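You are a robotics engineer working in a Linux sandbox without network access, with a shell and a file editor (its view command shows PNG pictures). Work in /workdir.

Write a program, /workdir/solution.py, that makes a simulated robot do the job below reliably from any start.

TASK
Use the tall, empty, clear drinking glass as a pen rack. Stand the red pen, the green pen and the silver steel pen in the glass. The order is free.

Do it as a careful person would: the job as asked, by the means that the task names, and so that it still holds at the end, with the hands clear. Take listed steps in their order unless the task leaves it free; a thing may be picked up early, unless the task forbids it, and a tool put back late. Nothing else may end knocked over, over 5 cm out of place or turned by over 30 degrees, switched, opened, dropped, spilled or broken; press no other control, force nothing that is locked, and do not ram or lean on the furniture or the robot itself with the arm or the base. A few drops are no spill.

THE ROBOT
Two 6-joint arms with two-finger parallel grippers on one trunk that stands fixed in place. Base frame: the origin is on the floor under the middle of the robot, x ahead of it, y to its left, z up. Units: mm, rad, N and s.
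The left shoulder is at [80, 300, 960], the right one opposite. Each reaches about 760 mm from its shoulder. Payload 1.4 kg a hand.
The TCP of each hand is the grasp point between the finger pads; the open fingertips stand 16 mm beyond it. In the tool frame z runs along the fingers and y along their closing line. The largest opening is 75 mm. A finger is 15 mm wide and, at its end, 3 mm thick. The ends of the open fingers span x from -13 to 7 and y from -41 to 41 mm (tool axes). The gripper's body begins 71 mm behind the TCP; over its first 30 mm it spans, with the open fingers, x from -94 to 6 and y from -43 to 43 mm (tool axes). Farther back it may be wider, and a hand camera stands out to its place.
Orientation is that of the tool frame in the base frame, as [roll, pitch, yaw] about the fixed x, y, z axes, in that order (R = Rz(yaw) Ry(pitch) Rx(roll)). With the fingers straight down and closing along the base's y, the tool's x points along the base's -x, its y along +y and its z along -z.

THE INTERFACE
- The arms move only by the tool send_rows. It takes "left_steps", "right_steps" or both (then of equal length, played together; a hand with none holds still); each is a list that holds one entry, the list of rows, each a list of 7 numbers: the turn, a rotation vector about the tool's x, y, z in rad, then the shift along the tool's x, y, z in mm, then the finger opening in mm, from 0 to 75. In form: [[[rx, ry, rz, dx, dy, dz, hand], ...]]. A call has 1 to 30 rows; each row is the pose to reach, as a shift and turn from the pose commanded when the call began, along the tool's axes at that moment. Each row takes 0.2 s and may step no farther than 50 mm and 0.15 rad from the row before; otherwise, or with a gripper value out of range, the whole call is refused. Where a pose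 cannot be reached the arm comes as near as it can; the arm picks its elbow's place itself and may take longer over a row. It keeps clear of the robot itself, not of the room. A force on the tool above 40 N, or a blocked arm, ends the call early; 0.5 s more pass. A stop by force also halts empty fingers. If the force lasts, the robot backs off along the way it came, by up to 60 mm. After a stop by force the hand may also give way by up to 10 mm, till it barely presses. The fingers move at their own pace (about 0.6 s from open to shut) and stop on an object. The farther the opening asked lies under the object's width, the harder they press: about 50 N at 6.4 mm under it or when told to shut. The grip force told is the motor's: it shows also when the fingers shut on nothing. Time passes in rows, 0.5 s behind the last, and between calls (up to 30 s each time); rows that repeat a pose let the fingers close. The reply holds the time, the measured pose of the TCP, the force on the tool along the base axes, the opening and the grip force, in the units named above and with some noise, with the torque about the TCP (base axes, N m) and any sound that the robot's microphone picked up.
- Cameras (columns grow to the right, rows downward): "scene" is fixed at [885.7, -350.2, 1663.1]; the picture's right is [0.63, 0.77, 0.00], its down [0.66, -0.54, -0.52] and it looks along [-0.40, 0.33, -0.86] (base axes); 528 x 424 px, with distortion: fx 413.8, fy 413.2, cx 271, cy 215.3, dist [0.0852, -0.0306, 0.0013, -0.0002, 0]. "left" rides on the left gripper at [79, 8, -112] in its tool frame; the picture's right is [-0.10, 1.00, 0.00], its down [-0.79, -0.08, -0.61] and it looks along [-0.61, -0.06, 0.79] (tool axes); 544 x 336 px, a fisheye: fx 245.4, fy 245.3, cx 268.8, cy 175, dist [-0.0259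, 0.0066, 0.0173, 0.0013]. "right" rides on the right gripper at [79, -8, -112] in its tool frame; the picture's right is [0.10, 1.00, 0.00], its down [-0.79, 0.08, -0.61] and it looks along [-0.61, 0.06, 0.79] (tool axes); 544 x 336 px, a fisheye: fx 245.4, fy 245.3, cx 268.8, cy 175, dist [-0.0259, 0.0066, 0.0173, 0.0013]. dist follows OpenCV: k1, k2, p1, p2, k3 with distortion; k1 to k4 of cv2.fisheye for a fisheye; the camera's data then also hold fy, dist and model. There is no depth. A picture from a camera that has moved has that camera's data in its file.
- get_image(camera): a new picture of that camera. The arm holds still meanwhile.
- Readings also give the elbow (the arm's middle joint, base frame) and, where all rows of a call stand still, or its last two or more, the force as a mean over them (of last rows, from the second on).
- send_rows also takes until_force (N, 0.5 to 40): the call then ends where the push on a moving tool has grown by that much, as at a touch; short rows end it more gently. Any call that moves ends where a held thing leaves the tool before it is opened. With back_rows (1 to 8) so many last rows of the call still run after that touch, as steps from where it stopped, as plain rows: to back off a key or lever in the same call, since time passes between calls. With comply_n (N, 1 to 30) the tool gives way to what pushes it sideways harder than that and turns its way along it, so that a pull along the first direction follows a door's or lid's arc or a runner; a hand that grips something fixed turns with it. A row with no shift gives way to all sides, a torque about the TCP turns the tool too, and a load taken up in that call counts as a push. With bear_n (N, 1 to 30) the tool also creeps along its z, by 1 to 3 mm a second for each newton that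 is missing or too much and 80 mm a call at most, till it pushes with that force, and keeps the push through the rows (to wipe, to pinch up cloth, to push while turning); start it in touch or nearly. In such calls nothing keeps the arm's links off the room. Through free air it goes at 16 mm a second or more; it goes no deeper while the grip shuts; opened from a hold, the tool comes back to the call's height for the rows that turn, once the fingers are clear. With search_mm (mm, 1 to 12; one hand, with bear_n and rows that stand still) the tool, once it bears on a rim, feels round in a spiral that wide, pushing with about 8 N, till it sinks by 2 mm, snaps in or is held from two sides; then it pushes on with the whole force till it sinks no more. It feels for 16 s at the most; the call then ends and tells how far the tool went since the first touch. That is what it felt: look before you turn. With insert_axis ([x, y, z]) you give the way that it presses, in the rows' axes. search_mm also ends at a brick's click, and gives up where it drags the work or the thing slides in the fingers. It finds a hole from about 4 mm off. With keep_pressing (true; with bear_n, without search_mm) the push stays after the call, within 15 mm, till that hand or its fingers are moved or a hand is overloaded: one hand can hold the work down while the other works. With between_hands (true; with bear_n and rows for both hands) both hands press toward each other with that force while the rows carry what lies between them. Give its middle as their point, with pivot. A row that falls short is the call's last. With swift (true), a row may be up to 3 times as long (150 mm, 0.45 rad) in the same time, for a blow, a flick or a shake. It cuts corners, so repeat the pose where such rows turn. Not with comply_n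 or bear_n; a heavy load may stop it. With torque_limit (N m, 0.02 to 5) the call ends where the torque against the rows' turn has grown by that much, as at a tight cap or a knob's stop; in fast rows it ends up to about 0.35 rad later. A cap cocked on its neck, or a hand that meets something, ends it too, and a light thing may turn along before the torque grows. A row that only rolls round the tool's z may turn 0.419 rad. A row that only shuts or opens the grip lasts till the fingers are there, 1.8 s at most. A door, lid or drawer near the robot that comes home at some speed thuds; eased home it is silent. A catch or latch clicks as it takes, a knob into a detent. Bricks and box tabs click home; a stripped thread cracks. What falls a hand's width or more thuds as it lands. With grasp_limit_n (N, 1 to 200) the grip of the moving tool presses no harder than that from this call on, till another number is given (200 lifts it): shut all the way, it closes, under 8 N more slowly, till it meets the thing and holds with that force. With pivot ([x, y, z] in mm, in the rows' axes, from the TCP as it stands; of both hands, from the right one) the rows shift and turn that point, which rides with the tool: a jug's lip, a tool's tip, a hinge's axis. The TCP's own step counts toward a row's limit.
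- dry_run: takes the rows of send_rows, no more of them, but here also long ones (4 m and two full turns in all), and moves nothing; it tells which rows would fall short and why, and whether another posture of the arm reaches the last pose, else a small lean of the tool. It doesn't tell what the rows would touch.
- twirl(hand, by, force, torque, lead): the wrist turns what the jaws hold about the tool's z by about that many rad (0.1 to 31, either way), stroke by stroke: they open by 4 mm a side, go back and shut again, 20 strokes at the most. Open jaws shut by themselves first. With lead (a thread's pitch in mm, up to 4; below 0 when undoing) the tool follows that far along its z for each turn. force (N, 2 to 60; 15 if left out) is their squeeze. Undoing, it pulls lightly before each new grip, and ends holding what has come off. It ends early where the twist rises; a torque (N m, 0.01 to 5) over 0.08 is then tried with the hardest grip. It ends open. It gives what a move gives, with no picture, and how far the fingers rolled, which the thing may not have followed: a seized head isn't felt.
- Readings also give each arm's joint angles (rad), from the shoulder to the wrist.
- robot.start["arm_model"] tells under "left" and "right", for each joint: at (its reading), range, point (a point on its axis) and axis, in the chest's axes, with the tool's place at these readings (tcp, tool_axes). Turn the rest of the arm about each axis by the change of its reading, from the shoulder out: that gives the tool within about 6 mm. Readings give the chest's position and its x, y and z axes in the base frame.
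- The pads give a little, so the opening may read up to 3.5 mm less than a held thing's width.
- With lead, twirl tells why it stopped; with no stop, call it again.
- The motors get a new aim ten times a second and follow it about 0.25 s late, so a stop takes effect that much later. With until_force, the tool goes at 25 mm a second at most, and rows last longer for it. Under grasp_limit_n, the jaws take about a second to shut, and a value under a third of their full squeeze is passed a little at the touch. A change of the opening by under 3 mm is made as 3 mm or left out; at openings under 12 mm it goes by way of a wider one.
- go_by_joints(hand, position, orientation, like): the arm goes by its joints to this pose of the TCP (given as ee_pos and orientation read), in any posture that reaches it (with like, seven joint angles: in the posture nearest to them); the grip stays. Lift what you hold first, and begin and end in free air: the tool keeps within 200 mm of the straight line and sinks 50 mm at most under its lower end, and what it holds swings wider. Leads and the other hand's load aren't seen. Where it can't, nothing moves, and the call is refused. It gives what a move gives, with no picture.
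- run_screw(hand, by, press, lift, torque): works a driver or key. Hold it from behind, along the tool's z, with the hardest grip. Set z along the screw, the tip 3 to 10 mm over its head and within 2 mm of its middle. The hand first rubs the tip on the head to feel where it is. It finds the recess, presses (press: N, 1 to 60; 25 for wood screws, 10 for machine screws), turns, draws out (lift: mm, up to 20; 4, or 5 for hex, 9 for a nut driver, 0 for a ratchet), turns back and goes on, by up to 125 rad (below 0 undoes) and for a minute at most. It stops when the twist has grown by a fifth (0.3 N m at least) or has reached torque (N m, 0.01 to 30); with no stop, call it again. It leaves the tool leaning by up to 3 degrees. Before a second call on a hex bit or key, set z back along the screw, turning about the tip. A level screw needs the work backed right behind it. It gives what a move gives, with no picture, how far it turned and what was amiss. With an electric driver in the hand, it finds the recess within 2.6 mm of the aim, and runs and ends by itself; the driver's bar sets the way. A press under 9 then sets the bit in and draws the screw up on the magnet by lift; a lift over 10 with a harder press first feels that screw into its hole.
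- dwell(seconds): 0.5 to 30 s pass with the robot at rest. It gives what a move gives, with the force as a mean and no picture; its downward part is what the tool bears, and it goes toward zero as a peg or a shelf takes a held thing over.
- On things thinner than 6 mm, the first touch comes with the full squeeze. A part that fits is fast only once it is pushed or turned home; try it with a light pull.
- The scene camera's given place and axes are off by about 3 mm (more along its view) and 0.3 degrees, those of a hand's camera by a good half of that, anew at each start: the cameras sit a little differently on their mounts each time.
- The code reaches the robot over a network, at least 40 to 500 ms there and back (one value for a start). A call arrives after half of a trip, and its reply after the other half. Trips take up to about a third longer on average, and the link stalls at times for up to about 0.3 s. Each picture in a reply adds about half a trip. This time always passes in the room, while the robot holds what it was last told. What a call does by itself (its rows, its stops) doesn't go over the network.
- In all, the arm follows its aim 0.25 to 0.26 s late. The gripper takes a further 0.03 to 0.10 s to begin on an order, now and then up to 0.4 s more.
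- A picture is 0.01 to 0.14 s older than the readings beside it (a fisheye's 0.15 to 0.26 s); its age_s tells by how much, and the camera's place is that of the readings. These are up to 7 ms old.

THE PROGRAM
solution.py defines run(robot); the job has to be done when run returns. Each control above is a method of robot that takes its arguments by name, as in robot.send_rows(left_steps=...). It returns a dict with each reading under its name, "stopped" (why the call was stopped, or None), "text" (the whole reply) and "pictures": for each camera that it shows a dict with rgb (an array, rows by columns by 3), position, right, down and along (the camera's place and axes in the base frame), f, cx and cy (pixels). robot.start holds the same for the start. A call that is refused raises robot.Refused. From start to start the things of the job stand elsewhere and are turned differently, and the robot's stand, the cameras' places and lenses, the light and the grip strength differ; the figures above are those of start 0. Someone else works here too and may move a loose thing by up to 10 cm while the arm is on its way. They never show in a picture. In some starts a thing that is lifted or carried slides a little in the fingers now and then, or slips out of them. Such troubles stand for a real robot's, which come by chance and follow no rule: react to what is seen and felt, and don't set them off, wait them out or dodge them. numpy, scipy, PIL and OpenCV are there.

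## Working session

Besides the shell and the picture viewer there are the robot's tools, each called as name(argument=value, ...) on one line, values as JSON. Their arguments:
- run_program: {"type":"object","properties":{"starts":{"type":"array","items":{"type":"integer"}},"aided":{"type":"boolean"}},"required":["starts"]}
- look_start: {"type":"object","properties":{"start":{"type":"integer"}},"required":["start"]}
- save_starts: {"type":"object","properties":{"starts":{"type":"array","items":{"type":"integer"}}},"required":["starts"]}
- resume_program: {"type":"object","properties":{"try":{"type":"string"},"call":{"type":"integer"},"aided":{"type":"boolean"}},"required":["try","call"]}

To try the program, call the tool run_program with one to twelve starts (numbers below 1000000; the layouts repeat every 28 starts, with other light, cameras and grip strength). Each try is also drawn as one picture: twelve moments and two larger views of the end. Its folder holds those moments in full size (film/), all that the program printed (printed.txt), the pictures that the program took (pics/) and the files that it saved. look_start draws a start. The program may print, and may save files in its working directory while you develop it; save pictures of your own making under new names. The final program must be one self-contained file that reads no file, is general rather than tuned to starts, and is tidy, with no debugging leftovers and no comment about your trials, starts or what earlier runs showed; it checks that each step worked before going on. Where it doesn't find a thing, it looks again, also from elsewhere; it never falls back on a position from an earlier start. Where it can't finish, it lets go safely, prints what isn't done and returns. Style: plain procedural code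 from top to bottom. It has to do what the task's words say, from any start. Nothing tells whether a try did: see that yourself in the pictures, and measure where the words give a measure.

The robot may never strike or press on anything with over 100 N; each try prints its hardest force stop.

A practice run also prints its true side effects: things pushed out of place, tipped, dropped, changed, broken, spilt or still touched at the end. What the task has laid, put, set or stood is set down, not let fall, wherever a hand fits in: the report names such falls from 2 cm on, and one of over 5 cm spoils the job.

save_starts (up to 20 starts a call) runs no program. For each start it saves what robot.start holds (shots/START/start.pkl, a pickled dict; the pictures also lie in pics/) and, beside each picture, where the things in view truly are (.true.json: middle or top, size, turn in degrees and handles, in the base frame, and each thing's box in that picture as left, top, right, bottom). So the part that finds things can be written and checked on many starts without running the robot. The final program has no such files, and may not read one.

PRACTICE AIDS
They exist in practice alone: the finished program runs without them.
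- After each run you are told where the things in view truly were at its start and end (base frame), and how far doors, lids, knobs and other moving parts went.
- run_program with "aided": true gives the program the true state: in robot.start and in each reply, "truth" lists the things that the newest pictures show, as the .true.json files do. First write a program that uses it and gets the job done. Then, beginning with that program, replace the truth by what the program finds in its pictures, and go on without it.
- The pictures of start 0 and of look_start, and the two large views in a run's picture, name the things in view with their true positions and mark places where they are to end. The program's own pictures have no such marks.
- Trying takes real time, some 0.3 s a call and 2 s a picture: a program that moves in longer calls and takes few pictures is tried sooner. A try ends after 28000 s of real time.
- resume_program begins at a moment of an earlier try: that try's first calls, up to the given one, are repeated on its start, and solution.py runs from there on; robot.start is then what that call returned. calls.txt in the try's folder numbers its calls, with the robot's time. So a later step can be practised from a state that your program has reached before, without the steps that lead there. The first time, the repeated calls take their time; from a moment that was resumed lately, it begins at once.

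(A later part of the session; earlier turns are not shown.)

```bash
cd /workdir && wc -l src/* && cat src/a_head.py src/b_geom.py
```

```text
   59 src/a_head.py
  138 src/b_geom.py
  404 src/c_vision.py
  212 src/d_plan.py
  146 src/e_move.py
  377 src/f_job.py
  127 src/t_aided1.py
   38 src/t_collect.py
   34 src/t_stretch.py
   35 src/t_sysid.py
   22 src/x_dev.py
 1592 total
"""Stand the red, the green and the steel pen in the drinking glass.

A pen is pinched near one end, swung upright, led into the glass under the eyes of the scene camera
and of the other hand, lowered to the glass's floor and let go. A pen that lies out of reach of that
grasp is first laid down nearer to the robot. Units are mm and rad, in the base frame unless noted.
"""
import cv2
import numpy as np
from scipy.spatial.transform import Rotation

DEG = np.pi / 180
UP = np.array([0.0, 0.0, 1.0])

# The things on the table. The short pen comes first, while the rim is still free for the fingers.
TABLE = 780.0
PEN_LENGTH = {"steel": 124.0, "red": 142.0, "green": 142.0}
PEN_RADIUS = 5.0
RIM, RIM_RADIUS = TABLE + 115, 38.0
FLOOR, FOOT_RADIUS = TABLE + 9, 31.0
CAP, CAP_RADIUS, BOTTLE_RADIUS = TABLE + 216, 16.0, 33.0
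NOWHERE = np.array([3000.0, 3000.0])

# Where to search, and the least scores that count as a find.
WORK_CENTRE, WORK_REACH = np.array([590.0, 30.0]), np.array([280.0, 440.0])
LOOKOUTS = [("left", 270, 140, -0.2), ("right", 270, -140, 0.2), ("right", 400, -370, 0.6), ("left", 400, 350, -0.6)]
PEN_MATCH, TRACE_MATCH, HELD_MATCH, STANDING_MATCH, GLASS_MATCH, BOTTLE_MATCH = 0.34, 0.72, 0.33, 0.6, 0.38, 0.08
FINE = 1.25

# The arms. Their joints are swing, shoulder, elbow, wrist pitch, wrist yaw and roll.
SIDE = {"left": 1.0, "right": -1.0}
OTHER = {"left": "right", "right": "left"}
BASE = {"left": np.array([60.0, 300.0, 960.0]), "right": np.array([60.0, -300.0, 960.0])}
SHOULDER, UPPER_ARM, FOREARM, FOREARM_BEND, WRIST_LINK = 20.0, 264.0, 252.2, 0.2402, 74.0
WRIST_TO_TCP = np.array([44.0, 0.0, 166.3])
JOINT_LOW = np.array([-1.6, -1.4, 0.24, -1.536, -1.536, -2.059])
JOINT_HIGH = np.array([1.6, 2.059, 3.0, 1.536, 1.536, 2.059])
SIDEWAYS_LIMIT = 590.0

# The hand, in tool axes: its camera, balls (x, y, z, r) that cover it, and corners of its parts.
HAND_CAMERA = np.array([79.0, 0.0, -112.0])
HAND_BALLS = np.array(
    [(x, side * y, z, r) for side in (-1, 1) for x, y, z, r in
     [(-8, 18, -20, 14), (-32, 18, -38, 15), (-3, 30, -55, 10), (-45, 30, -58, 12),
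      (-84, 30, -62, 10), (-4, 33, -88, 12), (-84, 33, -88, 12)]]
    + [(-44, 0, -120, 33), (-44, 0, -166, 36), (40, 0, -120, 10), (87, 0, -122, 24)], float)
FINGER = np.array([(7, 0, 16), (7, 3, 16), (-13, 0, 16), (6, 20, -37), (6, 25, -64), (6, 0, -64),
                   (-94, 0, -58), (-94, 25, -58)], float)
FINGER_UNDERSIDE = np.array([(7, side * y, z) for side in (-1, 1) for z in range(-60, 17, 4)
                             for y in (5, 18 - 0.3 * z)])
PALM = np.array([(x, y, z) for x in (-94, 6) for y in (-60, 0, 60) for z in (-58, -150)], float)
WIDE, OPEN, AJAR, SHUT = 75.0, 40.0, 21.0, 0.0
PINCHED = (4.0, 14.5)
END_GRIP = {"steel": 21.0, "red": 26.0, "green": 26.0}


class Setback(Exception):
    """A step did not work, and the job has to be looked at afresh."""


# ---------------------------------------------------------------- geometry

def turn(axis, angle):
    """Rotation matrices about the x, y or z axis (0, 1, 2)."""
    angle = np.asarray(angle, float)
    i, j = (axis + 1) % 3, (axis + 2) % 3
    rot = np.zeros(angle.shape + (3, 3))
    rot[..., axis, axis] = 1
    rot[..., i, i] = rot[..., j, j] = np.cos(angle)
    rot[..., j, i] = np.sin(angle)
    rot[..., i, j] = -np.sin(angle)
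    return rot


def heading(yaw):
    return np.stack([np.cos(yaw), np.sin(yaw)], -1)


def at_height(xy, z):
    xy = np.asarray(xy, float)
    return np.concatenate([xy, np.broadcast_to(z, xy.shape[:-1])[..., None]], -1)


def norm(v):
    return np.linalg.norm(v, axis=-1)


def unit(v):
    return v / (norm(v)[..., None] + 1e-9)


def combinations(*values):
    return [g.ravel() for g in np.meshgrid(*values, indexing="ij")]


def gap_to_segment(points, a, b):
    share = np.clip((points - a) @ (b - a) / ((b - a) @ (b - a)), 0, 1)
    return norm(points - a - share[..., None] * (b - a))


def circle(xy, radius, z):
    return at_height(xy + radius * heading(np.arange(0, 360, 15) * DEG), z)


def pose_in(read, hand):
    return np.array(read[hand + "_ee_pos"]), Rotation.from_euler("xyz", read[hand + "_orientation"]).as_matrix()


def forward(hand, q):
    """The tool's pose at these joint angles, and points on the links behind it."""
    swing, shoulder, elbow, pitch, yaw, roll = np.moveaxis(q, -1, 0)
    plane = turn(2, swing)
    elbow_at = BASE[hand] + SHOULDER * plane[..., 0] + UPPER_ARM * (plane @ turn(1, shoulder))[..., 2]
    pitch_at = elbow_at + FOREARM * (plane @ turn(1, shoulder + elbow - FOREARM_BEND))[..., 2]
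    link = plane @ turn(1, shoulder + elbow + pitch)
    wrist = pitch_at + WRIST_LINK * link[..., 2]
    rot = link @ turn(0, yaw) @ turn(2, roll)
    links = [wrist - 62 * link[..., 0]] + [pitch_at + s * (elbow_at - pitch_at) for s in (0, 0.3, 0.6, 1)]
    return wrist + rot @ WRIST_TO_TCP, rot, np.stack(links, -2)


def inverse(hand, pos, rot):
    """Joint angles for a tool pose, and about how many mm it lies inside the arm's reach."""
    wrist = pos - rot @ WRIST_TO_TCP - BASE[hand]
    swing = np.arctan2(wrist[..., 1], wrist[..., 0])
    local = turn(2, -swing) @ rot
    slope = np.arctan2(local[..., 0, 2], local[..., 2, 2]) % (2 * np.pi)
    yaw = -np.arcsin(np.clip(local[..., 1, 2], -1, 1))
    roll = np.arctan2(local[..., 1, 0], local[..., 1, 1])
    out = norm(wrist[..., :2]) - SHOULDER - WRIST_LINK * np.sin(slope)
    up = wrist[..., 2] - WRIST_LINK * np.cos(slope)
    span = np.hypot(out, up)
    bend = np.arccos(np.clip((span**2 - UPPER_ARM**2 - FOREARM**2) / (2 * UPPER_ARM * FOREARM), -1, 0.94))
    shoulder = np.arctan2(out, up) - np.arctan2(FOREARM * np.sin(bend), UPPER_ARM + FOREARM * np.cos(bend))
    elbow = bend + FOREARM_BEND
    q = np.stack([swing, shoulder, elbow, slope - shoulder - elbow, yaw, roll], -1)
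    joint_room = 150 * np.minimum(q - JOINT_LOW, JOINT_HIGH - q).min(-1)
    return q, np.minimum(joint_room, UPPER_ARM + FOREARM - span)


def arm_balls(hand, q, extra=np.zeros((0, 4))):
    """Centres and radii of balls that cover the arm, with extra ones given in tool axes."""
    pos, rot, links = forward(hand, q)
    balls = np.vstack([HAND_BALLS, extra])
    centres = pos[..., None, :] + balls[:, :3] @ np.swapaxes(rot, -1, -2)
    return np.concatenate([centres, links], -2), np.r_[balls[:, 3], 42, 48, 38, 38, 48]


def clearance(centres, radii, posts):
    """Least gap from the balls to the table, the room's sides and upright posts (xy, radius, top)."""
    gap = np.minimum(centres[..., 2] - TABLE, SIDEWAYS_LIMIT - abs(centres[..., 1]))
    for xy, radius, top in posts:
        beside, above = norm(centres[..., :2] - xy) - radius, centres[..., 2] - top
        outside = np.hypot(np.maximum(beside, 0), np.maximum(above, 0))
        gap = np.minimum(gap, outside + np.minimum(np.maximum(beside, above), 0))
    return (gap - radii).min(-1)


def gap_between(centres, radii, other_centres, other_radii):
    """Least gap from each set of balls to one other set."""
    return ((norm(centres[..., None, :] - other_centres) - other_radii).min(-1) - radii).min(-1)


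def sight_gap(viewpoint, point, centres, radii):
    """By how much the line of sight from a point to a viewpoint misses each set of balls."""
    sight, offsets = unit(viewpoint - point)[..., None, :], centres - point[..., None, :]
    along = np.maximum((offsets * sight).sum(-1, keepdims=True), 0)
    return (norm(offsets - along * sight) - radii).min(-1)


def posts_of(world, with_glass=True):
    """The bottle and the glass, with the pens that stick out of it, as upright posts."""
    posts = [(world["bottle"], BOTTLE_RADIUS, CAP - 40), (world["bottle"], CAP_RADIUS + 3, CAP)]
    if with_glass:
        posts.append((world["glass"], RIM_RADIUS + 5, RIM + 30) if world["standing"] else (world["glass"], RIM_RADIUS + 2, RIM))
    return posts


def pen_ends(name, pen):
    half = heading(pen["yaw"]) * PEN_LENGTH[name] / 2
    return pen["xy"] - half, pen["xy"] + half


def on_held_pen(lean, distance):
    """A point so far along a pinched pen, in tool axes. The fingertips took it leaning, in touch with the table."""
    depth = 16 - (PEN_RADIUS - 9 * abs(np.sin(lean))) / np.cos(lean)
    return np.stack(np.broadcast_arrays(distance * np.cos(lean), 0.0, depth + distance * np.sin(lean)), -1)


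def held_balls(grasp):
    """Balls over the fingertips and over the pen that they hold, in tool axes."""
    tips = np.array([(0, -15, 8, 9), (0, 15, 8, 9)], float)
    if grasp is None:
        return tips
    points = on_held_pen(grasp["lean"], grasp["ahead"] - np.linspace(0, PEN_LENGTH[grasp["name"]], 10))
    return np.vstack([tips, np.c_[points, np.full(len(points), PEN_RADIUS)]])
```

```bash
cd /workdir && cat src/d_plan.py src/e_move.py
```

```text
# ---------------------------------------------------------------- planning

def grasp_pose(spot, yaw, lean, roll):
    """The tool over a lying pen: x toward yaw, fingers leaning that way, rolled about the pen."""
    rot = turn(2, yaw) @ turn(0, np.pi + roll) @ turn(1, lean)
    return at_height(spot, TABLE + PEN_RADIUS) - on_held_pen(lean, 0)[..., 2:] * rot[..., 2], rot


def pinch_spot(grasp, pen):
    """Where and at what yaw the fingers take a lying pen, so that grasp["ahead"] of its length lies ahead of them."""
    yaw = pen["yaw"] + grasp["flip"]
    return pen["xy"] + heading(yaw) * (PEN_LENGTH[grasp["name"]] / 2 - grasp["ahead"]), yaw + grasp["skew"]


def hover_offset(rot):
    return 32 * UP - 14 * rot[..., 2]


def grasp_cost(world, name, hand, spot, yaw, lean, roll, least_room=11):
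    """How awkward it is to pinch or lay a pen at these spots; infinite where it can't be done."""
    pos, rot = grasp_pose(spot, yaw, lean, roll)
    q, room = inverse(hand, pos, rot)
    room = np.minimum(room, inverse(hand, pos + hover_offset(rot), rot)[1])
    inside = (spot - world["corner"]).min(-1)
    usable = (room > least_room) & (inside > -8)
    gap = np.zeros(len(spot))
    gap[usable] = clearance(*arm_balls(hand, q[usable]), posts_of(world))
    cost = 0.12 * (roll / DEG)**2 + 2.5 * np.maximum(24 - room, 0)
    cost += 1.5 * (np.maximum(24 - gap, 0) + np.maximum(14 - inside, 0))
    for other, pen in world["lying"].items():
        if other != name:
            cost += np.interp(gap_to_segment(spot, *pen_ends(other, pen)), [0, 20, 24, 40], [250, 150, 24, 0])
    for failure in world["failures"]:
        cost += 25 * (failure["hand"] == hand) * (norm(spot - failure["spot"]) < 20) * (abs(lean - failure["lean"]) < 0.2)
    return np.where(usable & (gap > 6), cost, np.inf)


def footing(glass, down):
    """Where a pen along `down` stands on the glass's floor if it passes the rim off centre, on the side that it leans to."""
    slope = down[..., :2] / down[..., 2:]
    return at_height(glass + 18 * unit(slope) - (RIM - FLOOR) * slope, FLOOR)


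def plan_entry(world, hand, lean, ahead):
    """The easiest way for this hand to lead a pen into the glass, leaning away from those that are in it.

    Gives the cost, the tool's orientation, the way that the pen leans, and how far above the glass's
    floor the pen has to be let go for the fingers to stay off the rim.
    """
    glass, tip = world["glass"], on_held_pen(lean, ahead)
    toward = glass - BASE[hand][:2]
    swerve, bearing, slant = combinations(np.arange(-30, 31, 10) * DEG, np.arange(0, 360, 30) * DEG, np.array([7, 13, 19]) * DEG)
    yaw = np.arctan2(toward[1], toward[0]) + swerve
    way = heading(yaw + bearing)
    tilt = Rotation.from_rotvec(slant[:, None] * np.cross(UP, at_height(way, 0))).as_matrix()
    rot = tilt @ turn(2, yaw) @ turn(1, np.pi / 2 + lean)
    low = footing(glass, -tilt[..., 2]) - rot @ tip
    underside = low[:, None] + FINGER_UNDERSIDE @ np.swapaxes(rot, 1, 2)
    over_rim = abs(norm(underside[..., :2] - glass) - RIM_RADIUS) < 6
    lift = np.where(over_rim, RIM + 1 - underside[..., 2], 0).max(1).clip(0)
    room = gap = np.inf
    for pos in (low + lift[:, None] * UP, at_height(glass, RIM + 55) - rot @ tip):
        q, spare = inverse(hand, pos, rot)
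        balls = arm_balls(hand, q)
        room, gap = np.minimum(room, spare), np.minimum(gap, clearance(*balls, posts_of(world, with_glass=False)))
    cost = (0.1 * abs(swerve) + 0.6 * (slant - 7 * DEG)) / DEG + 1.2 * np.maximum(lift - 3, 0)
    shaft = pos + rot @ on_held_pen(lean, ahead - 35)
    cost += np.interp(sight_gap(world["viewpoints"][0], shaft, *balls), [0, 12, 26], [70, 50, 0])
    cost += np.maximum(20 - room, 0) + 0.5 * np.maximum(32 - room, 0) + np.maximum(35 - gap, 0)
    cost += 3 * (2 - len(world["standing"])) * np.maximum(-way[:, 0], 0)
    for leaning in world["standing"].values():
        cost += 10 * np.maximum(way @ leaning + 0.3, 0) + 30 * np.maximum(-heading(yaw) @ leaning - 0.7, 0)
    cost[(room < 5) | (gap < 12) | (lift > 28) | (rot[:, 2, 2] > np.sin(20 * DEG))] = np.inf
    best = np.argmin(cost)
    return {"cost": cost[best], "rot": rot[best], "way": way[best], "lift": lift[best]}


def standing_grasps(world, name, xy, yaw):
    """For pens lying at xy: the cost and (side, flip, lean, roll) of the best grasp that can stand each one up."""
    best, grasps = np.full(len(xy), np.inf), np.zeros((len(xy), 4))
    for hand in SIDE:
        for lean in np.arange(0, 31, 5) * DEG:
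            entry = plan_entry(world, hand, lean, PEN_LENGTH[name] - END_GRIP[name])["cost"]
            for flip, roll in zip(*combinations([0, np.pi], np.arange(-12, 13, 4) * DEG)) if np.isfinite(entry) else ():
                spot = xy - heading(yaw + flip) * (PEN_LENGTH[name] / 2 - END_GRIP[name])
                cost = entry + grasp_cost(world, name, hand, spot, yaw + flip, lean, roll)
                better = cost < best
                grasps[better] = SIDE[hand], flip, lean, roll
                best[better] = cost[better]
    return best, grasps


def free_places(world, name):
    """Places (xy, yaw) on the near part of the table where a pen may be laid, and the cost of going on from each."""
    x, y, yaw = combinations(world["corner"][0] + np.arange(35, 170, 22), np.arange(-300, 380, 25), np.arange(0, 180, 15) * DEG)
    xy = np.c_[x, y]
    body = xy[:, None] + heading(yaw)[:, None] * np.linspace(-0.5, 0.5, 9)[:, None] * PEN_LENGTH[name]
    free = (body > world["corner"] + 26).all((1, 2))
    for post, radius, _ in posts_of(world):
        free &= norm(body - post).min(1) > radius + 40
    for other, pen in world["lying"].items():
        if other != name:
            free &= gap_to_segment(body, *pen_ends(other, pen)).min(1) > 40
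    if not free.any():
        raise Setback(f"there is no free place for the {name} pen")
    xy, yaw = xy[free], yaw[free]
    cost = standing_grasps(world, name, xy, yaw)[0]
    cost = np.where(np.isfinite(cost), np.minimum(cost, 100), 100 + 0.3 * norm(xy - xy[np.argmin(cost)]))
    return np.vstack([xy, xy]), np.r_[yaw, yaw + np.pi], np.r_[cost, cost]


def plan_laying(world, grasp, places):
    """The cost and the tool's pose for laying a held pen at the best of these places."""
    name, (xy, yaw, onward) = grasp["name"], places
    spot = xy + heading(yaw) * (PEN_LENGTH[name] / 2 - grasp["ahead"])
    rolls = np.array([-12, 0, 12]) * DEG
    costs = onward + [0.5 * grasp_cost(world, name, grasp["hand"], spot, yaw, grasp["lean"], roll) for roll in rolls]
    i, j = np.unravel_index(np.argmin(costs), costs.shape)
    return costs[i, j], grasp_pose(spot[j], yaw[j], grasp["lean"], rolls[i])


def plan_fetching(world, name):
    """The best grasp with which a lying pen can be brought to a handier place."""
    pen, half = world["lying"][name], PEN_LENGTH[name] / 2
    places = free_places(world, name)
    flip, skew, lean, roll, shift = combinations(
        [0, np.pi], np.arange(-24, 25, 8) * DEG, np.arange(-45, 31, 5) * DEG, np.arange(-20, 21, 5) * DEG,
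        np.linspace(-1, 1, 5) * (half - 28))
    spot = pen["xy"] + heading(pen["yaw"] + flip) * shift[:, None]
    grasps = []
    for hand in SIDE:
        costs = grasp_cost(world, name, hand, spot, pen["yaw"] + flip + skew, lean, roll)
        costs += 0.1 * (abs(lean / DEG) + abs(shift)) + 0.05 * (skew / DEG)**2
        for i in np.argsort(costs)[:min(20, np.isfinite(costs).sum())]:
            grasp = {"name": name, "hand": hand, "flip": flip[i], "skew": skew[i], "lean": lean[i], "roll": roll[i],
                     "ahead": half - shift[i], "fetch": True}
            grasps.append({**grasp, "cost": costs[i] + plan_laying(world, grasp, places)[0]})
    return min(grasps, key=lambda grasp: grasp["cost"], default={"cost": np.inf})


def plan_grasp(world, name):
    """The grasp that takes a lying pen straight to the glass or, where that is much harder, one that fetches it."""
    pen = world["lying"][name]
    (cost,), ((side, flip, lean, roll),) = standing_grasps(world, name, pen["xy"][None], np.array([pen["yaw"]]))
    grasp = {"name": name, "hand": "left" if side > 0 else "right", "flip": flip, "skew": 0.0, "lean": lean, "roll": roll,
             "ahead": PEN_LENGTH[name] - END_GRIP[name], "fetch": False, "cost": cost}
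    bother = 20 + 30 * world["fetches"][name]
    if cost > bother + 15:
        fetching = plan_fetching(world, name)
        if fetching["cost"] + bother < cost:
            return fetching
    return grasp


def plan_watching(world, hand, working_poses):
    """A pose from which this hand's camera sees the glass's mouth, clear of the working arm and unlike other views."""
    mouth = at_height(world["glass"], RIM + 20)
    toward = mouth - BASE[hand]
    yaw, distance, dip = combinations(np.arctan2(toward[1], toward[0]) + np.arange(-40, 41, 10) * DEG,
                                      np.arange(320, 681, 30), np.array([26, 34, 42]) * DEG)
    sight = at_height(heading(yaw) * np.cos(dip)[:, None], -np.sin(dip))
    rot = turn(2, yaw) @ turn(1, np.pi / 2 + dip + 20 * DEG)
    camera = mouth - distance[:, None] * sight
    q, room = inverse(hand, camera - rot @ HAND_CAMERA, rot)
    balls = arm_balls(hand, q, held_balls(None))
    gap = clearance(*balls, posts_of(world))
    for pose in working_poses:
        gap = np.minimum(gap, gap_between(*balls, *arm_balls(OTHER[hand], inverse(OTHER[hand], *pose)[0])) - 25)
    to_bottle = world["bottle"] - world["glass"]
    cost = 0.15 * distance + 0.5 * np.maximum(70 - gap, 0) + 50 * (sight @ working_poses[-1][1][:, 2])**2
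    cost += 0.4 * np.maximum(75 - abs(heading(yaw + np.pi / 2) @ to_bottle), 0)
    for point in (mouth - 20 * UP, mouth + 60 * UP):
        cost += np.interp(sight_gap(world["viewpoints"][0], point, *balls), [0, 25, 50], [60, 35, 0])
    for viewpoint in world["viewpoints"]:
        likeness = sight @ unit(mouth - viewpoint)
        cost += 50 * likeness**2 + 150 * likeness**12
    cost[(room < 10) | (gap < 35)] = np.inf
    best = np.argmin(cost)
    if np.isinf(cost[best]):
        raise Setback(f"the {hand} hand has no place to watch from")
    return camera[best] - rot[best] @ HAND_CAMERA, rot[best]


def plan_route(world, hand, start, goal, other_q, grasp):
    """Joint angles along a short way from start to goal that keeps clear of everything, and a pen over the table."""
    def drawn_back(q, rise, pull):
        pos, rot, _ = forward(hand, q)
        via, room = inverse(hand, pos + rise * UP - pull * at_height(heading(q[0]), 0), rot)
        return via if room > 3 else q

    detours = [(0, 0), (40, 0), (40, -40), (80, 20), (40, 80), (140, 50), (90, 140), (200, 100), (170, 200)]
    other_balls = arm_balls(OTHER[hand], other_q, held_balls(None))
    best_cost, best = np.inf, None
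    for first in [drawn_back(start, *detour) for detour in detours]:
        for second in [drawn_back(goal, *detour) for detour in detours]:
            corners = [start, first, second, goal]
            legs = [np.linspace(a, b, int(abs(b - a).max() / 0.04) + 2)[1:] for a, b in zip(corners, corners[1:])]
            path = np.vstack([start] + legs)
            centres, radii = arm_balls(hand, path, held_balls(grasp))
            gap = np.minimum(clearance(centres, radii, posts_of(world)), gap_between(centres, radii, *other_balls) - 15)
            risk = (np.maximum(45 - gap, 0) / 8)**2
            if grasp is not None:
                pen = centres[:, radii == PEN_RADIUS].mean(1)
                risk += np.maximum(50 - (pen[:, :2] - world["corner"]).min(1), 0) / 15
            cost = norm(np.diff(centres, axis=0)).max(-1) @ (1 + risk[1:])
            if gap.min() > min(10, gap[0] - 2, gap[-1] - 2) and cost < best_cost:
                best_cost, best = cost, path
    if best is None:
        raise Setback(f"there is no clear way for the {hand} hand")
    return best


# ---------------------------------------------------------------- moving

def tool_pose(rig, hand):
    return pose_in(rig["read"], hand)


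def joint_angles(rig, hand):
    return inverse(hand, *tool_pose(rig, hand))[0]


def place_of(rig, hand, point):
    """Where a point that is given in tool axes is now."""
    pos, rot = tool_pose(rig, hand)
    return pos + rot @ point


def look(rig, camera):
    reply = rig["robot"].get_image(camera=camera)
    keep(rig, camera, reply)  # DEV
    return prepare(reply["pictures"][camera], camera, rig["read"])


def come_to_rest(rig, hand):
    """Wait until the soft arm has stopped swinging. Gives the reason if the robot stopped it meanwhile."""
    for _ in range(6):
        before = tool_pose(rig, hand)[0]
        rig["read"] = rig["robot"].dwell(seconds=0.5)
        if rig["read"]["stopped"] or norm(tool_pose(rig, hand)[0] - before) < 2:
            break
        trace(rig, hand, 'SWING', (tool_pose(rig, hand)[0] - before).round(1))  # DEV
    return rig["read"]["stopped"]


def follow(rig, hand, positions, rotations):
    """Lead the tool through these poses. Rows count from the measured pose, which takes up the joints' lag."""
    (pos, rot), start = tool_pose(rig, hand), joint_angles(rig, hand)
    reachable = np.clip(inverse(hand, positions, rotations)[0], JOINT_LOW + 0.02, JOINT_HIGH - 0.02)
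    positions, rotations, _ = forward(hand, reachable)
    for first in range(0, len(positions), 30):
        ps, rs = positions[first:first + 30], rotations[first:first + 30]
        turns = Rotation.from_matrix(rot.T @ rs).as_rotvec()
        rows = np.c_[turns, (ps - pos) @ rot, np.full(len(ps), rig["grip"][hand])]
        rig["read"] = rig["robot"].send_rows(**{hand + "_steps": [rows.tolist()]})
        trace(rig, hand, len(rows), (ps[-1] - pos).round(1), (tool_pose(rig, hand)[0] - ps[-1]).round(1))  # DEV
        stopped, pos, rot = rig["read"]["stopped"], ps[-1], rs[-1]
        if stopped:
            break
    if stopped or abs(reachable - start).max() > 0.1:
        stopped = come_to_rest(rig, hand) or stopped
    for holder in SIDE:
        if rig["held"][holder] and rig["read"][holder + "_opening"] < PINCHED[0]:
            rig["held"][holder] = None
            raise Setback(f"the pen has slipped out of the {holder} hand")
    if stopped:
        raise Setback(f"the {hand} hand was stopped: {stopped}")


def glide(rig, hand, pos, rot):
    """Move the tool slowly along a straight line, and more slowly where the joints of a stretched arm would race."""
    def poses(count):
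        share = np.linspace(0, 1, count + 1)[:, None]
        return start + share * (pos - start), start_rot @ Rotation.from_rotvec(share * twist).as_matrix()

    start, start_rot = tool_pose(rig, hand)
    twist = Rotation.from_matrix(start_rot.T @ rot).as_rotvec()
    joint_rate = 10 * abs(np.diff(inverse(hand, *poses(10))[0], axis=0)).max()
    positions, rotations = poses(int(max(norm(pos - start) / 12, norm(twist) / 0.06, joint_rate / 0.05)) + 1)
    follow(rig, hand, positions[1:], rotations[1:])


def nudge(rig, hand, shift):
    pos, rot = tool_pose(rig, hand)
    glide(rig, hand, pos + shift, rot)


def settle(rig, hand, pos, rot):
    """Go to a near pose, closely but for its height."""
    glide(rig, hand, pos, rot)
    for _ in range(2):
        error = pos - tool_pose(rig, hand)[0]
        if norm(error * [1, 1, 0.3]) > 3.5:
            nudge(rig, hand, error * [1, 1, 0.5])


def lower(rig, hand, point, top, goal):
    """Lower a point of the tool along the line from top to goal; tells whether something held it up on the way.

    The soft arm shows a touch by no longer following. Going from rest, its friction takes up some of the command first.
    """
    overdrive = -12.0
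    for _ in range(40):
        here = place_of(rig, hand, point)
        height = here[2] - goal[2]
        if height < 2 or overdrive > 10:
            break
        step = np.clip(height - 34, 6, 6 if overdrive > 0 else 20)
        aim = goal + (top - goal) * np.clip((height - step) / (top[2] - goal[2]), 0, 1)
        astray = (aim - here)[:2]
        nudge(rig, hand, at_height(0.7 * astray * (norm(astray) > 2), -step))
        sunk = here[2] - place_of(rig, hand, point)[2]
        if sunk > 0.35 * step or sunk < -3:
            overdrive = np.clip(min(step - sunk, sunk), -8, 0)
        else:
            overdrive = min(overdrive + step - sunk, max(overdrive, 0) + 6.5)
    return overdrive > 10


def withdraw(rig, hand, shift):
    """Raise the tool by this shift, also where it has been pressing down."""
    goal = tool_pose(rig, hand)[0] + shift
    nudge(rig, hand, 20 * UP)
    for _ in range(3):
        rest = goal - tool_pose(rig, hand)[0]
        if rest[2] > 8:
            nudge(rig, hand, rest)


def travel(rig, world, hand, pos, rot):
    """Go to a far pose around whatever stands in the way."""
    start, (goal, room) = joint_angles(rig, hand), inverse(hand, pos, rot)
    if room < 0:
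        raise Setback(f"a pose is out of the {hand} arm's reach")
    if abs(goal - start).max() < 0.08:
        return
    path = plan_route(world, hand, start, goal, joint_angles(rig, OTHER[hand]), rig["held"][hand])
    positions, rotations, _ = forward(hand, path)
    twists = Rotation.from_matrix(np.swapaxes(rotations[:-1], 1, 2) @ rotations[1:]).magnitude()
    steps = [norm(np.diff(positions, axis=0)) / 32, twists / 0.11, abs(np.diff(path, axis=0)).max(1) / 0.11]
    rows = np.r_[0, np.cumsum(np.max(steps, 0) + 1e-6)]
    share = np.linspace(0, 1, int(rows[-1] * 1.2) + 3)[1:]
    eased = rows[-1] * (share - 0.055 * np.sin(2 * np.pi * share))
    follow(rig, hand, *forward(hand, np.stack([np.interp(eased, rows, joint) for joint in path.T], -1))[:2])


def set_grip(rig, hand, opening):
    rig["grip"][hand] = opening
    pos, rot = tool_pose(rig, hand)
    follow(rig, hand, np.array([pos] * 2), np.array([rot] * 2))


def park(rig, world, hand):
    """Take a hand off to its side of the table."""
    rot = turn(2, 0.35 * SIDE[hand]) @ turn(1, np.pi - 0.2) @ turn(2, 0.6 * SIDE[hand])
    travel(rig, world, hand, np.array([310.0, 400.0 * SIDE[hand], 960.0]), rot)
```

```bash
cd /workdir && cat src/f_job.py
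```

```text
# ---------------------------------------------------------------- looking round

def take_stock(world, cam, found):
    """Add to the world what this picture shows of the things that are not yet in `found`."""
    if cam["model"] != "fisheye":
        world["edges"] = np.where(np.isnan(world["edges"]), find_corner(cam), world["edges"])
    elif "glass" in found:
        cam = aimed_at_glass(cam, world) or cam
    if "bottle" not in found:
        place, score = find_bottle(cam)
        note('bottle', place, score, world['edges'])  # DEV
        if score > BOTTLE_MATCH:
            world["bottle"] = place
            found.add("bottle")
    if "glass" not in found:
        place, score = find_glass(cam, WORK_CENTRE + [60, 0], WORK_REACH, world["bottle"])
        note('glass', place, score)  # DEV
        if score > GLASS_MATCH:
            world["glass"] = place
            found.add("glass")
    corner = np.where(np.isnan(world["edges"]), WORK_CENTRE - WORK_REACH, world["edges"])
    for name in ("red", "green", "steel"):
        if name not in found:
            pen = search_table(cam, world, name, corner)
            note(name, pen)  # DEV
            if pen["score"] > PEN_MATCH + 0.15 * (name in world["standing"]):
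                # A half hidden pen matches in the wrong place each time, so a hand's closer sighting of it stands.
                match, closer = world["sightings"].get(name, (NOWHERE, None))
                world["lying"][name] = {**(closer if norm(pen["xy"] - match) < 8 else pen), "match": pen["xy"]}
                found.add(name)
    # Where an edge is not seen, the table is only known to reach as far as the things on it.
    things = [pen["xy"] - 10 for pen in world["lying"].values()] + [world["glass"] - FOOT_RADIUS, world["corner"]]
    world["corner"] = np.where(np.isnan(world["edges"]), np.min(things, 0), world["edges"])


def survey(rig, world):
    """Find the things afresh. Where one is missing, look again with each arm elsewhere, and with its camera too."""
    world["lying"], found = {}, set()
    tag('survey')  # DEV
    take_stock(world, look(rig, "scene"), found)
    found |= world["confirmed"]
    for hand, x, y, yaw in LOOKOUTS:
        if len(found) == len(PEN_LENGTH) + 2:
            break
        tag('lookout')  # DEV
        rot = turn(2, yaw) @ turn(1, np.pi - 25 * DEG)
        rig["grip"][hand] = WIDE
        travel(rig, world, hand, np.array([x, y, 1115.0]) - rot @ HAND_CAMERA, rot)
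        for camera in ("scene", hand):
            take_stock(world, look(rig, camera), found)
        park(rig, world, hand)
    if "glass" not in found:
        raise Setback("the glass is not seen standing on the table")


# ---------------------------------------------------------------- picking up and laying down

def look_closely(cam, grasp, pen):
    """A lying pen as a close picture shows it, placed by the end that is nearer to the fingers."""
    name, half = grasp["name"], PEN_LENGTH[grasp["name"]] / 2
    seen = trace_pen(cam, name, pen)
    inward = seen["yaw"] + grasp["flip"] + np.pi * (grasp["ahead"] < half)
    shift = find_pen_end(cam, seen["xy"] - half * heading(inward), inward)
    seen = trace_pen(cam, name, {**seen, "xy": seen["xy"] + shift * heading(inward)})
    note('close', seen, seen['xy'] - pen['xy'], (seen['yaw'] - pen['yaw']) / DEG, shift)  # DEV
    return seen


def pinch_pose(grasp, pen):
    return grasp_pose(*pinch_spot(grasp, pen), grasp["lean"], grasp["roll"])


def hover(rig, world, grasp):
    """Bring the open hand over a lying pen. Gives the pen and the table's edges as its camera shows them."""
    hand, name, pen = grasp["hand"], grasp["name"], world["lying"][grasp["name"]]
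    pos, rot = pinch_pose(grasp, pen)
    tag('hover ' + name)  # DEV
    rig["grip"][hand] = OPEN
    travel(rig, world, hand, pos + hover_offset(rot), rot)
    settle(rig, hand, pos + hover_offset(rot), rot)
    cam, edges = table_only(look(rig, hand), [(world["corner"] - 10, yaw) for yaw in (0, np.pi / 2)], 30, 9 * DEG)
    sightings = []
    for flip in (0, np.pi):
        match = find_lying_pen(cam, name, pen["xy"], 60, pen["yaw"] + flip + np.arange(-15, 16, 5) * DEG)
        note('hover', match, match['xy'] - pen['xy'])  # DEV
        seen = look_closely(cam, grasp, {**match, "yaw": match["yaw"] - flip})
        if match["score"] > PEN_MATCH and seen["score"] > TRACE_MATCH:
            sightings.append({**seen, "score": match["score"] + seen["score"]})
    if not sightings:
        world["doubts"][name].append(pen["match"])
        world["sightings"].pop(name, None)
        raise Setback(f"the {name} pen is not under the hand")
    seen = max(sightings, key=lambda seen: seen["score"])
    # Along a slanting line of sight, a shift of the pen can't be told from an error in the hand's height.
    sight = unit(at_height(seen["xy"], TABLE) - cam["position"])[:2]
    return {**seen, "xy": seen["xy"] - sight * ((seen["xy"] - pen["xy"]) @ sight)}, edges


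def straddle(rig, world, grasp, pen, edges):
    """Set the open fingertips on the table astride a pen. Gives how much more of it lies ahead than was planned."""
    hand, name = grasp["hand"], grasp["name"]
    planned = pinch_spot(grasp, world["lying"][name])[0]
    play = np.clip(min(grasp["ahead"], PEN_LENGTH[name] - grasp["ahead"]) - 22, 4, 22)
    for attempt in range(3):
        (spot, yaw), (pos, rot) = pinch_spot(grasp, pen), pinch_pose(grasp, pen)
        cost = grasp_cost(world, name, hand, spot[None], np.array([yaw]), grasp["lean"], grasp["roll"], least_room=0)
        if norm(spot - planned) > (60 if cost[0] < 40 else 25):
            world["sightings"][name] = world["lying"][name]["match"], pen
            raise Setback(f"the {name} pen lies too far from where it was seen")
        tag('touch ' + name)  # DEV
        settle(rig, hand, pos + hover_offset(rot), rot)
        touched = lower(rig, hand, np.zeros(3), pos + UP, pos - 14 * UP)
        height_error = pos[2] + OPEN / 2 * abs(np.sin(grasp["roll"])) - tool_pose(rig, hand)[0][2]
        cam = shifted_camera(look(rig, hand), touched * height_error * UP)
        pen = look_closely(table_only(cam, edges, 9, 3 * DEG)[0], grasp, pen)
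        if pen["score"] < TRACE_MATCH:
            raise Setback(f"the {name} pen is not seen between the fingers")
        spot, seen_yaw = pinch_spot(grasp, pen)
        miss = spot - place_of(rig, hand, on_held_pen(grasp["lean"], 0))[:2]
        along, beside = miss @ heading(seen_yaw), miss @ heading(seen_yaw + np.pi / 2)
        note('miss', along, beside, (seen_yaw - yaw) / DEG, touched, height_error)  # DEV
        if abs(along) < play + attempt and abs(beside) < 7 + attempt and abs(seen_yaw - yaw) < 0.2:
            return along
        withdraw(rig, hand, hover_offset(rot))
    raise Setback(f"the fingers do not get astride the {name} pen")


def pick(rig, world, grasp):
    """Pinch a lying pen and lift it. A grasp that does not work is noted, so that the next plan differs."""
    hand, name = grasp["hand"], grasp["name"]
    world["failures"].append({**grasp, "spot": pinch_spot(grasp, world["lying"][name])[0]})
    grasp["ahead"] += straddle(rig, world, grasp, *hover(rig, world, grasp))
    tag('shut ' + name)  # DEV
    for opening in (26.0, 16.0, SHUT):
        set_grip(rig, hand, opening)
    if PINCHED[0] < rig["read"][hand + "_opening"] < PINCHED[1]:
        rig["held"][hand] = grasp
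        grasp["origin"] = tool_pose(rig, hand)
        del world["lying"][name]
        world["sightings"].pop(name, None)
        world["standing"].pop(name, None)
        world["confirmed"].discard(name)
    else:
        set_grip(rig, hand, OPEN)
    withdraw(rig, hand, hover_offset(tool_pose(rig, hand)[1]))
    if not rig["held"][hand]:
        raise Setback(f"the fingers have not shut on the {name} pen")
    world["failures"].pop()


def set_down(rig, hand, pos):
    """Lower the hand toward pos until it touches, let go and withdraw."""
    lower(rig, hand, np.zeros(3), pos + UP, pos - 14 * UP)
    rig["held"][hand] = None
    set_grip(rig, hand, AJAR + 5)
    withdraw(rig, hand, hover_offset(tool_pose(rig, hand)[1]))


def lay(rig, world, grasp):
    """Lay a held pen on the table where it is handy for the next grasp, or else back where it was."""
    hand, name = grasp["hand"], grasp["name"]
    tag('lay ' + name)  # DEV
    cost, (pos, rot) = plan_laying(world, grasp, free_places(world, name))
    if np.isinf(cost):
        pos, rot = grasp["origin"]
    park(rig, world, OTHER[hand])
    travel(rig, world, hand, pos + hover_offset(rot), rot)
    settle(rig, hand, pos + hover_offset(rot), rot)
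    set_down(rig, hand, pos)
    world["fetches"][name] += 1


# ---------------------------------------------------------------- standing a pen in the glass

def entry_for(world, grasp):
    """The plan for leading a held pen into the glass, with the tool's pose high over it."""
    entry = plan_entry(world, grasp["hand"], grasp["lean"], grasp["ahead"])
    if np.isinf(entry["cost"]):
        raise Setback(f"the {grasp['name']} pen can't be stood with this grasp")
    pos = at_height(world["glass"], RIM + 55) - entry["rot"] @ on_held_pen(grasp["lean"], grasp["ahead"])
    return {**entry, "pose": (pos, entry["rot"])}


def check_glass(rig, world):
    """A new picture of the scene, in which the glass has to be where it was."""
    cam = look(rig, "scene")
    (_, here), (place, best) = (find_glass(cam, world["glass"], reach, world["bottle"]) for reach in (6, 130))
    note('glass', here, place - world['glass'], best)  # DEV
    if best > max(GLASS_MATCH + 0.05, here + 0.1):
        world["glass"], moved = place, norm(place - world["glass"])
        if moved > 20:
            raise Setback("the glass has been moved")
    return cam


def post_watcher(rig, world, grasp):
    """Bring the free hand to where its camera shows the glass clearly. Gives its picture and one of the scene."""
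    hand, name = OTHER[grasp["hand"]], grasp["name"]
    working_poses = [pinch_pose(grasp, world["lying"][name]), entry_for(world, grasp)["pose"]]
    tag('watch')  # DEV
    rig["grip"][hand] = WIDE
    for _ in range(3):
        travel(rig, world, hand, *plan_watching(world, hand, working_poses))
        set_grip(rig, hand, WIDE)
        rig["read"] = rig["robot"].dwell(seconds=4.0)
        cam, scene = look(rig, hand), check_glass(rig, world)
        aimed = aimed_at_glass(cam, world, margin=0.05)
        if aimed:
            return {"scene": without_pen(scene, name, world["lying"][name]), hand: aimed}
        world["viewpoints"].append(cam["position"])
    raise Setback(f"the {hand} hand's camera does not show the glass")


def look_again(rig, world, before):
    """Each of the earlier pictures of the glass, paired with a new one from the same place."""
    return [(cam, check_glass(rig, world) if camera == "scene" else look(rig, camera)) for camera, cam in before.items()]


def centre_pen(rig, world, grasp, entry, before):
    """Bring a held pen's lower end just over the middle of the glass. Gives that end and its direction in tool axes."""
    hand, name, tip = grasp["hand"], grasp["name"], on_held_pen(grasp["lean"], grasp["ahead"])
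    down = unit(tip - on_held_pen(grasp["lean"], 0))
    wanted = entry["rot"] @ down
    for attempt in range(4):
        pos, rot = tool_pose(rig, hand)
        shaft, balls = pos + rot @ (tip - 35 * down), arm_balls(hand, joint_angles(rig, hand))
        views = look_again(rig, world, {camera: cam for camera, cam in before.items()
                                        if camera != "scene" or sight_gap(cam["position"], shaft, *balls) > 11})
        seen_tip, seen_down, cams = find_held_pen(views, name, pos + rot @ tip, rot @ down, rot[:, 2])
        # One view is enough only where it bears out an earlier sighting or, from the side, the grasp.
        from_side = any(abs(unit((seen_tip - cam["position"])[:2]) @ rot[:2, 2]) < 0.8 for cam in cams)
        leeway = 15 if attempt > 0 else 15 * min(grasp["tries"], 2) * from_side
        if len(cams) < (1 if norm(seen_tip - pos - rot @ tip) < leeway else 2):
            raise Setback(f"the {name} pen is not seen clearly over the glass")
        tip, down = (seen_tip - pos) @ rot, seen_down @ rot
        ahead, _, forth = down + unit(tip - on_held_pen(grasp["lean"], 0))
        note('lean', (np.arctan2(forth, ahead) - grasp["lean"]) / DEG)  # DEV
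        if abs(np.arctan2(forth, ahead) - grasp["lean"]) > 16 * DEG:
            grasp["lean"] = np.arctan2(forth, ahead)
            raise Setback(f"the {name} pen has turned between the fingers")
        top = at_height(world["glass"] + 5 * entry["way"], RIM + 25)
        note('centre', seen_tip - top, np.arccos(seen_down @ wanted) / DEG)  # DEV
        if attempt > 0 and norm((seen_tip - top)[:2]) < 6 + attempt and seen_down[2] < -np.cos(26 * DEG):
            return tip, down
        skew = np.cross(seen_down, wanted)
        for share in (1.0, 0.7, 0.4) if norm(skew) > 4 * DEG else ():
            righted = Rotation.from_rotvec(share * skew).as_matrix() @ rot
            if inverse(hand, top - np.outer([0, 120], UP) - righted @ tip, np.array([righted] * 2))[1].min() > 9:
                rot = righted
                break
        settle(rig, hand, top - rot @ tip, rot)
    raise Setback(f"the {name} pen does not come to the middle of the glass")


def lead_in(rig, world, grasp, before):
    """Lead a held pen down to the floor of the glass. Gives the way that it leans there."""
    hand, name = grasp["hand"], grasp["name"]
    tag('lifted')  # DEV
    check_glass(rig, world)
    entry = entry_for(world, grasp)
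    tag('above ' + name)  # DEV
    note(entry['way'], entry['lift'], entry['cost'])  # DEV
    travel(rig, world, hand, *entry["pose"])
    settle(rig, hand, *entry["pose"])
    tip, down = centre_pen(rig, world, grasp, entry, before)
    goal = footing(world["glass"], tool_pose(rig, hand)[1] @ down) + (entry["lift"] - 5) * UP
    if world["standing"]:
        # Where the other pens cross they can hold this one up, so further tries pass them on either side.
        goal += (0, 11, -11, 0)[grasp["tries"]] * np.cross(UP, at_height(entry["way"], 0))
    tag('bottom ' + name)  # DEV
    if lower(rig, hand, tip, at_height(world["glass"] + 5 * entry["way"], RIM), goal):
        nudge(rig, hand, 12 * UP)
    height = place_of(rig, hand, tip)[2] - FLOOR
    note('height', height, entry['lift'])  # DEV
    if height > min(max(entry["lift"] + 8, 20) + 5 * grasp["tries"], 38):
        raise Setback(f"the {name} pen is held up in the glass")
    check_glass(rig, world)
    return entry["way"]


def stand(rig, world, grasp, before):
    """Stand a held pen in the glass and let it go."""
    hand, name = grasp["hand"], grasp["name"]
    for grasp["tries"] in range(4):
        try:
            world["standing"][name] = lead_in(rig, world, grasp, before)
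            break
        except Setback as setback:
            print("Once more:", setback)
            out("Once more:", setback)  # DEV
            tip = place_of(rig, hand, on_held_pen(grasp["lean"], grasp["ahead"]))
            if norm(tip[:2] - world["glass"]) < 140 and tip[2] < RIM + 45 and tool_pose(rig, hand)[0][2] > RIM - 20:
                withdraw(rig, hand, (RIM + 55 - tip[2]) * UP)
            if not rig["held"][hand]:
                raise
    else:
        world["viewpoints"].append(before[OTHER[hand]]["position"])
        raise Setback(f"the {name} pen does not go into the glass")
    tag('release ' + name)  # DEV
    rig["held"][hand] = None
    set_grip(rig, hand, AJAR)
    withdraw(rig, hand, 65 * UP)


def confirm(rig, world, grasp, before):
    """Take the hand away and see whether the pen stands in the glass."""
    park(rig, world, grasp["hand"])
    tag('confirm ' + grasp['name'])  # DEV
    if any([leans_in_glass(*view, world["glass"]) for view in look_again(rig, world, before)]):
        world["confirmed"].add(grasp["name"])


# ---------------------------------------------------------------- the job

def choose_grasp(world):
    """A grasp for the next pen. One that has often not been caught waits its turn."""
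    failed = [failure["name"] for failure in world["failures"]]
    for name in sorted(PEN_LENGTH, key=lambda name: failed.count(name) // 3):
        if name in world["lying"]:
            grasp = plan_grasp(world, name)
            note(grasp)  # DEV
            if np.isfinite(grasp["cost"]):
                return grasp
    raise Setback("no pen lies within reach")


def move_one_pen(rig, world):
    """Stand the next pen in the glass, or bring it to a handier place."""
    grasp = choose_grasp(world)
    if grasp["fetch"]:
        pick(rig, world, grasp)
        lay(rig, world, grasp)
    else:
        before = post_watcher(rig, world, grasp)
        pick(rig, world, grasp)
        stand(rig, world, grasp, before)
        confirm(rig, world, grasp, before)


def clear_hands(rig, world):
    """Raise a hand that is down at the table, lay down a pen that is still held, and take both hands aside."""
    rig["read"] = rig["robot"].dwell(seconds=1.0)
    for hand in SIDE:
        pos, rot = tool_pose(rig, hand)
        if pos[2] < TABLE + 40:
            withdraw(rig, hand, hover_offset(rot))
        if rig["held"][hand]:
            lay(rig, world, rig["held"][hand])
    for hand in SIDE:
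        park(rig, world, hand)


def run(robot):
    rig = {"robot": robot, "read": robot.start, "grip": dict.fromkeys(SIDE, OPEN), "held": dict.fromkeys(SIDE)}
    world = {"glass": NOWHERE, "bottle": NOWHERE, "edges": np.full(2, np.nan), "corner": NOWHERE,
             "lying": {}, "standing": {}, "confirmed": set(), "fetches": dict.fromkeys(PEN_LENGTH, 0), "failures": [],
             "doubts": {name: [] for name in PEN_LENGTH}, "sightings": {}, "viewpoints": [robot.start["pictures"]["scene"]["position"]]}
    WORLD[0] = world; OUT[0] = open('dev.txt', 'w')  # DEV
    for rounds_left in reversed(range(24)):
        try:
            clear_hands(rig, world)
            survey(rig, world)
            if not world["lying"] or rounds_left < 3:
                break
            move_one_pen(rig, world)
        except (Setback, robot.Refused) as setback:
            print("Starting afresh:", setback)
            SETBACKS.append(1); out("Starting afresh:", setback)  # DEV
            if len(SETBACKS) > 6: break  # DEV
        except Exception:  # DEV
            print(traceback.format_exc()); break  # DEV
    dump()  # DEV
    for name in PEN_LENGTH:
        if name in world["confirmed"] and name not in world["lying"]:
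            print(f"The {name} pen stands in the glass.")
        else:
            print(f"Not done: the {name} pen is not seen standing in the glass.")
```

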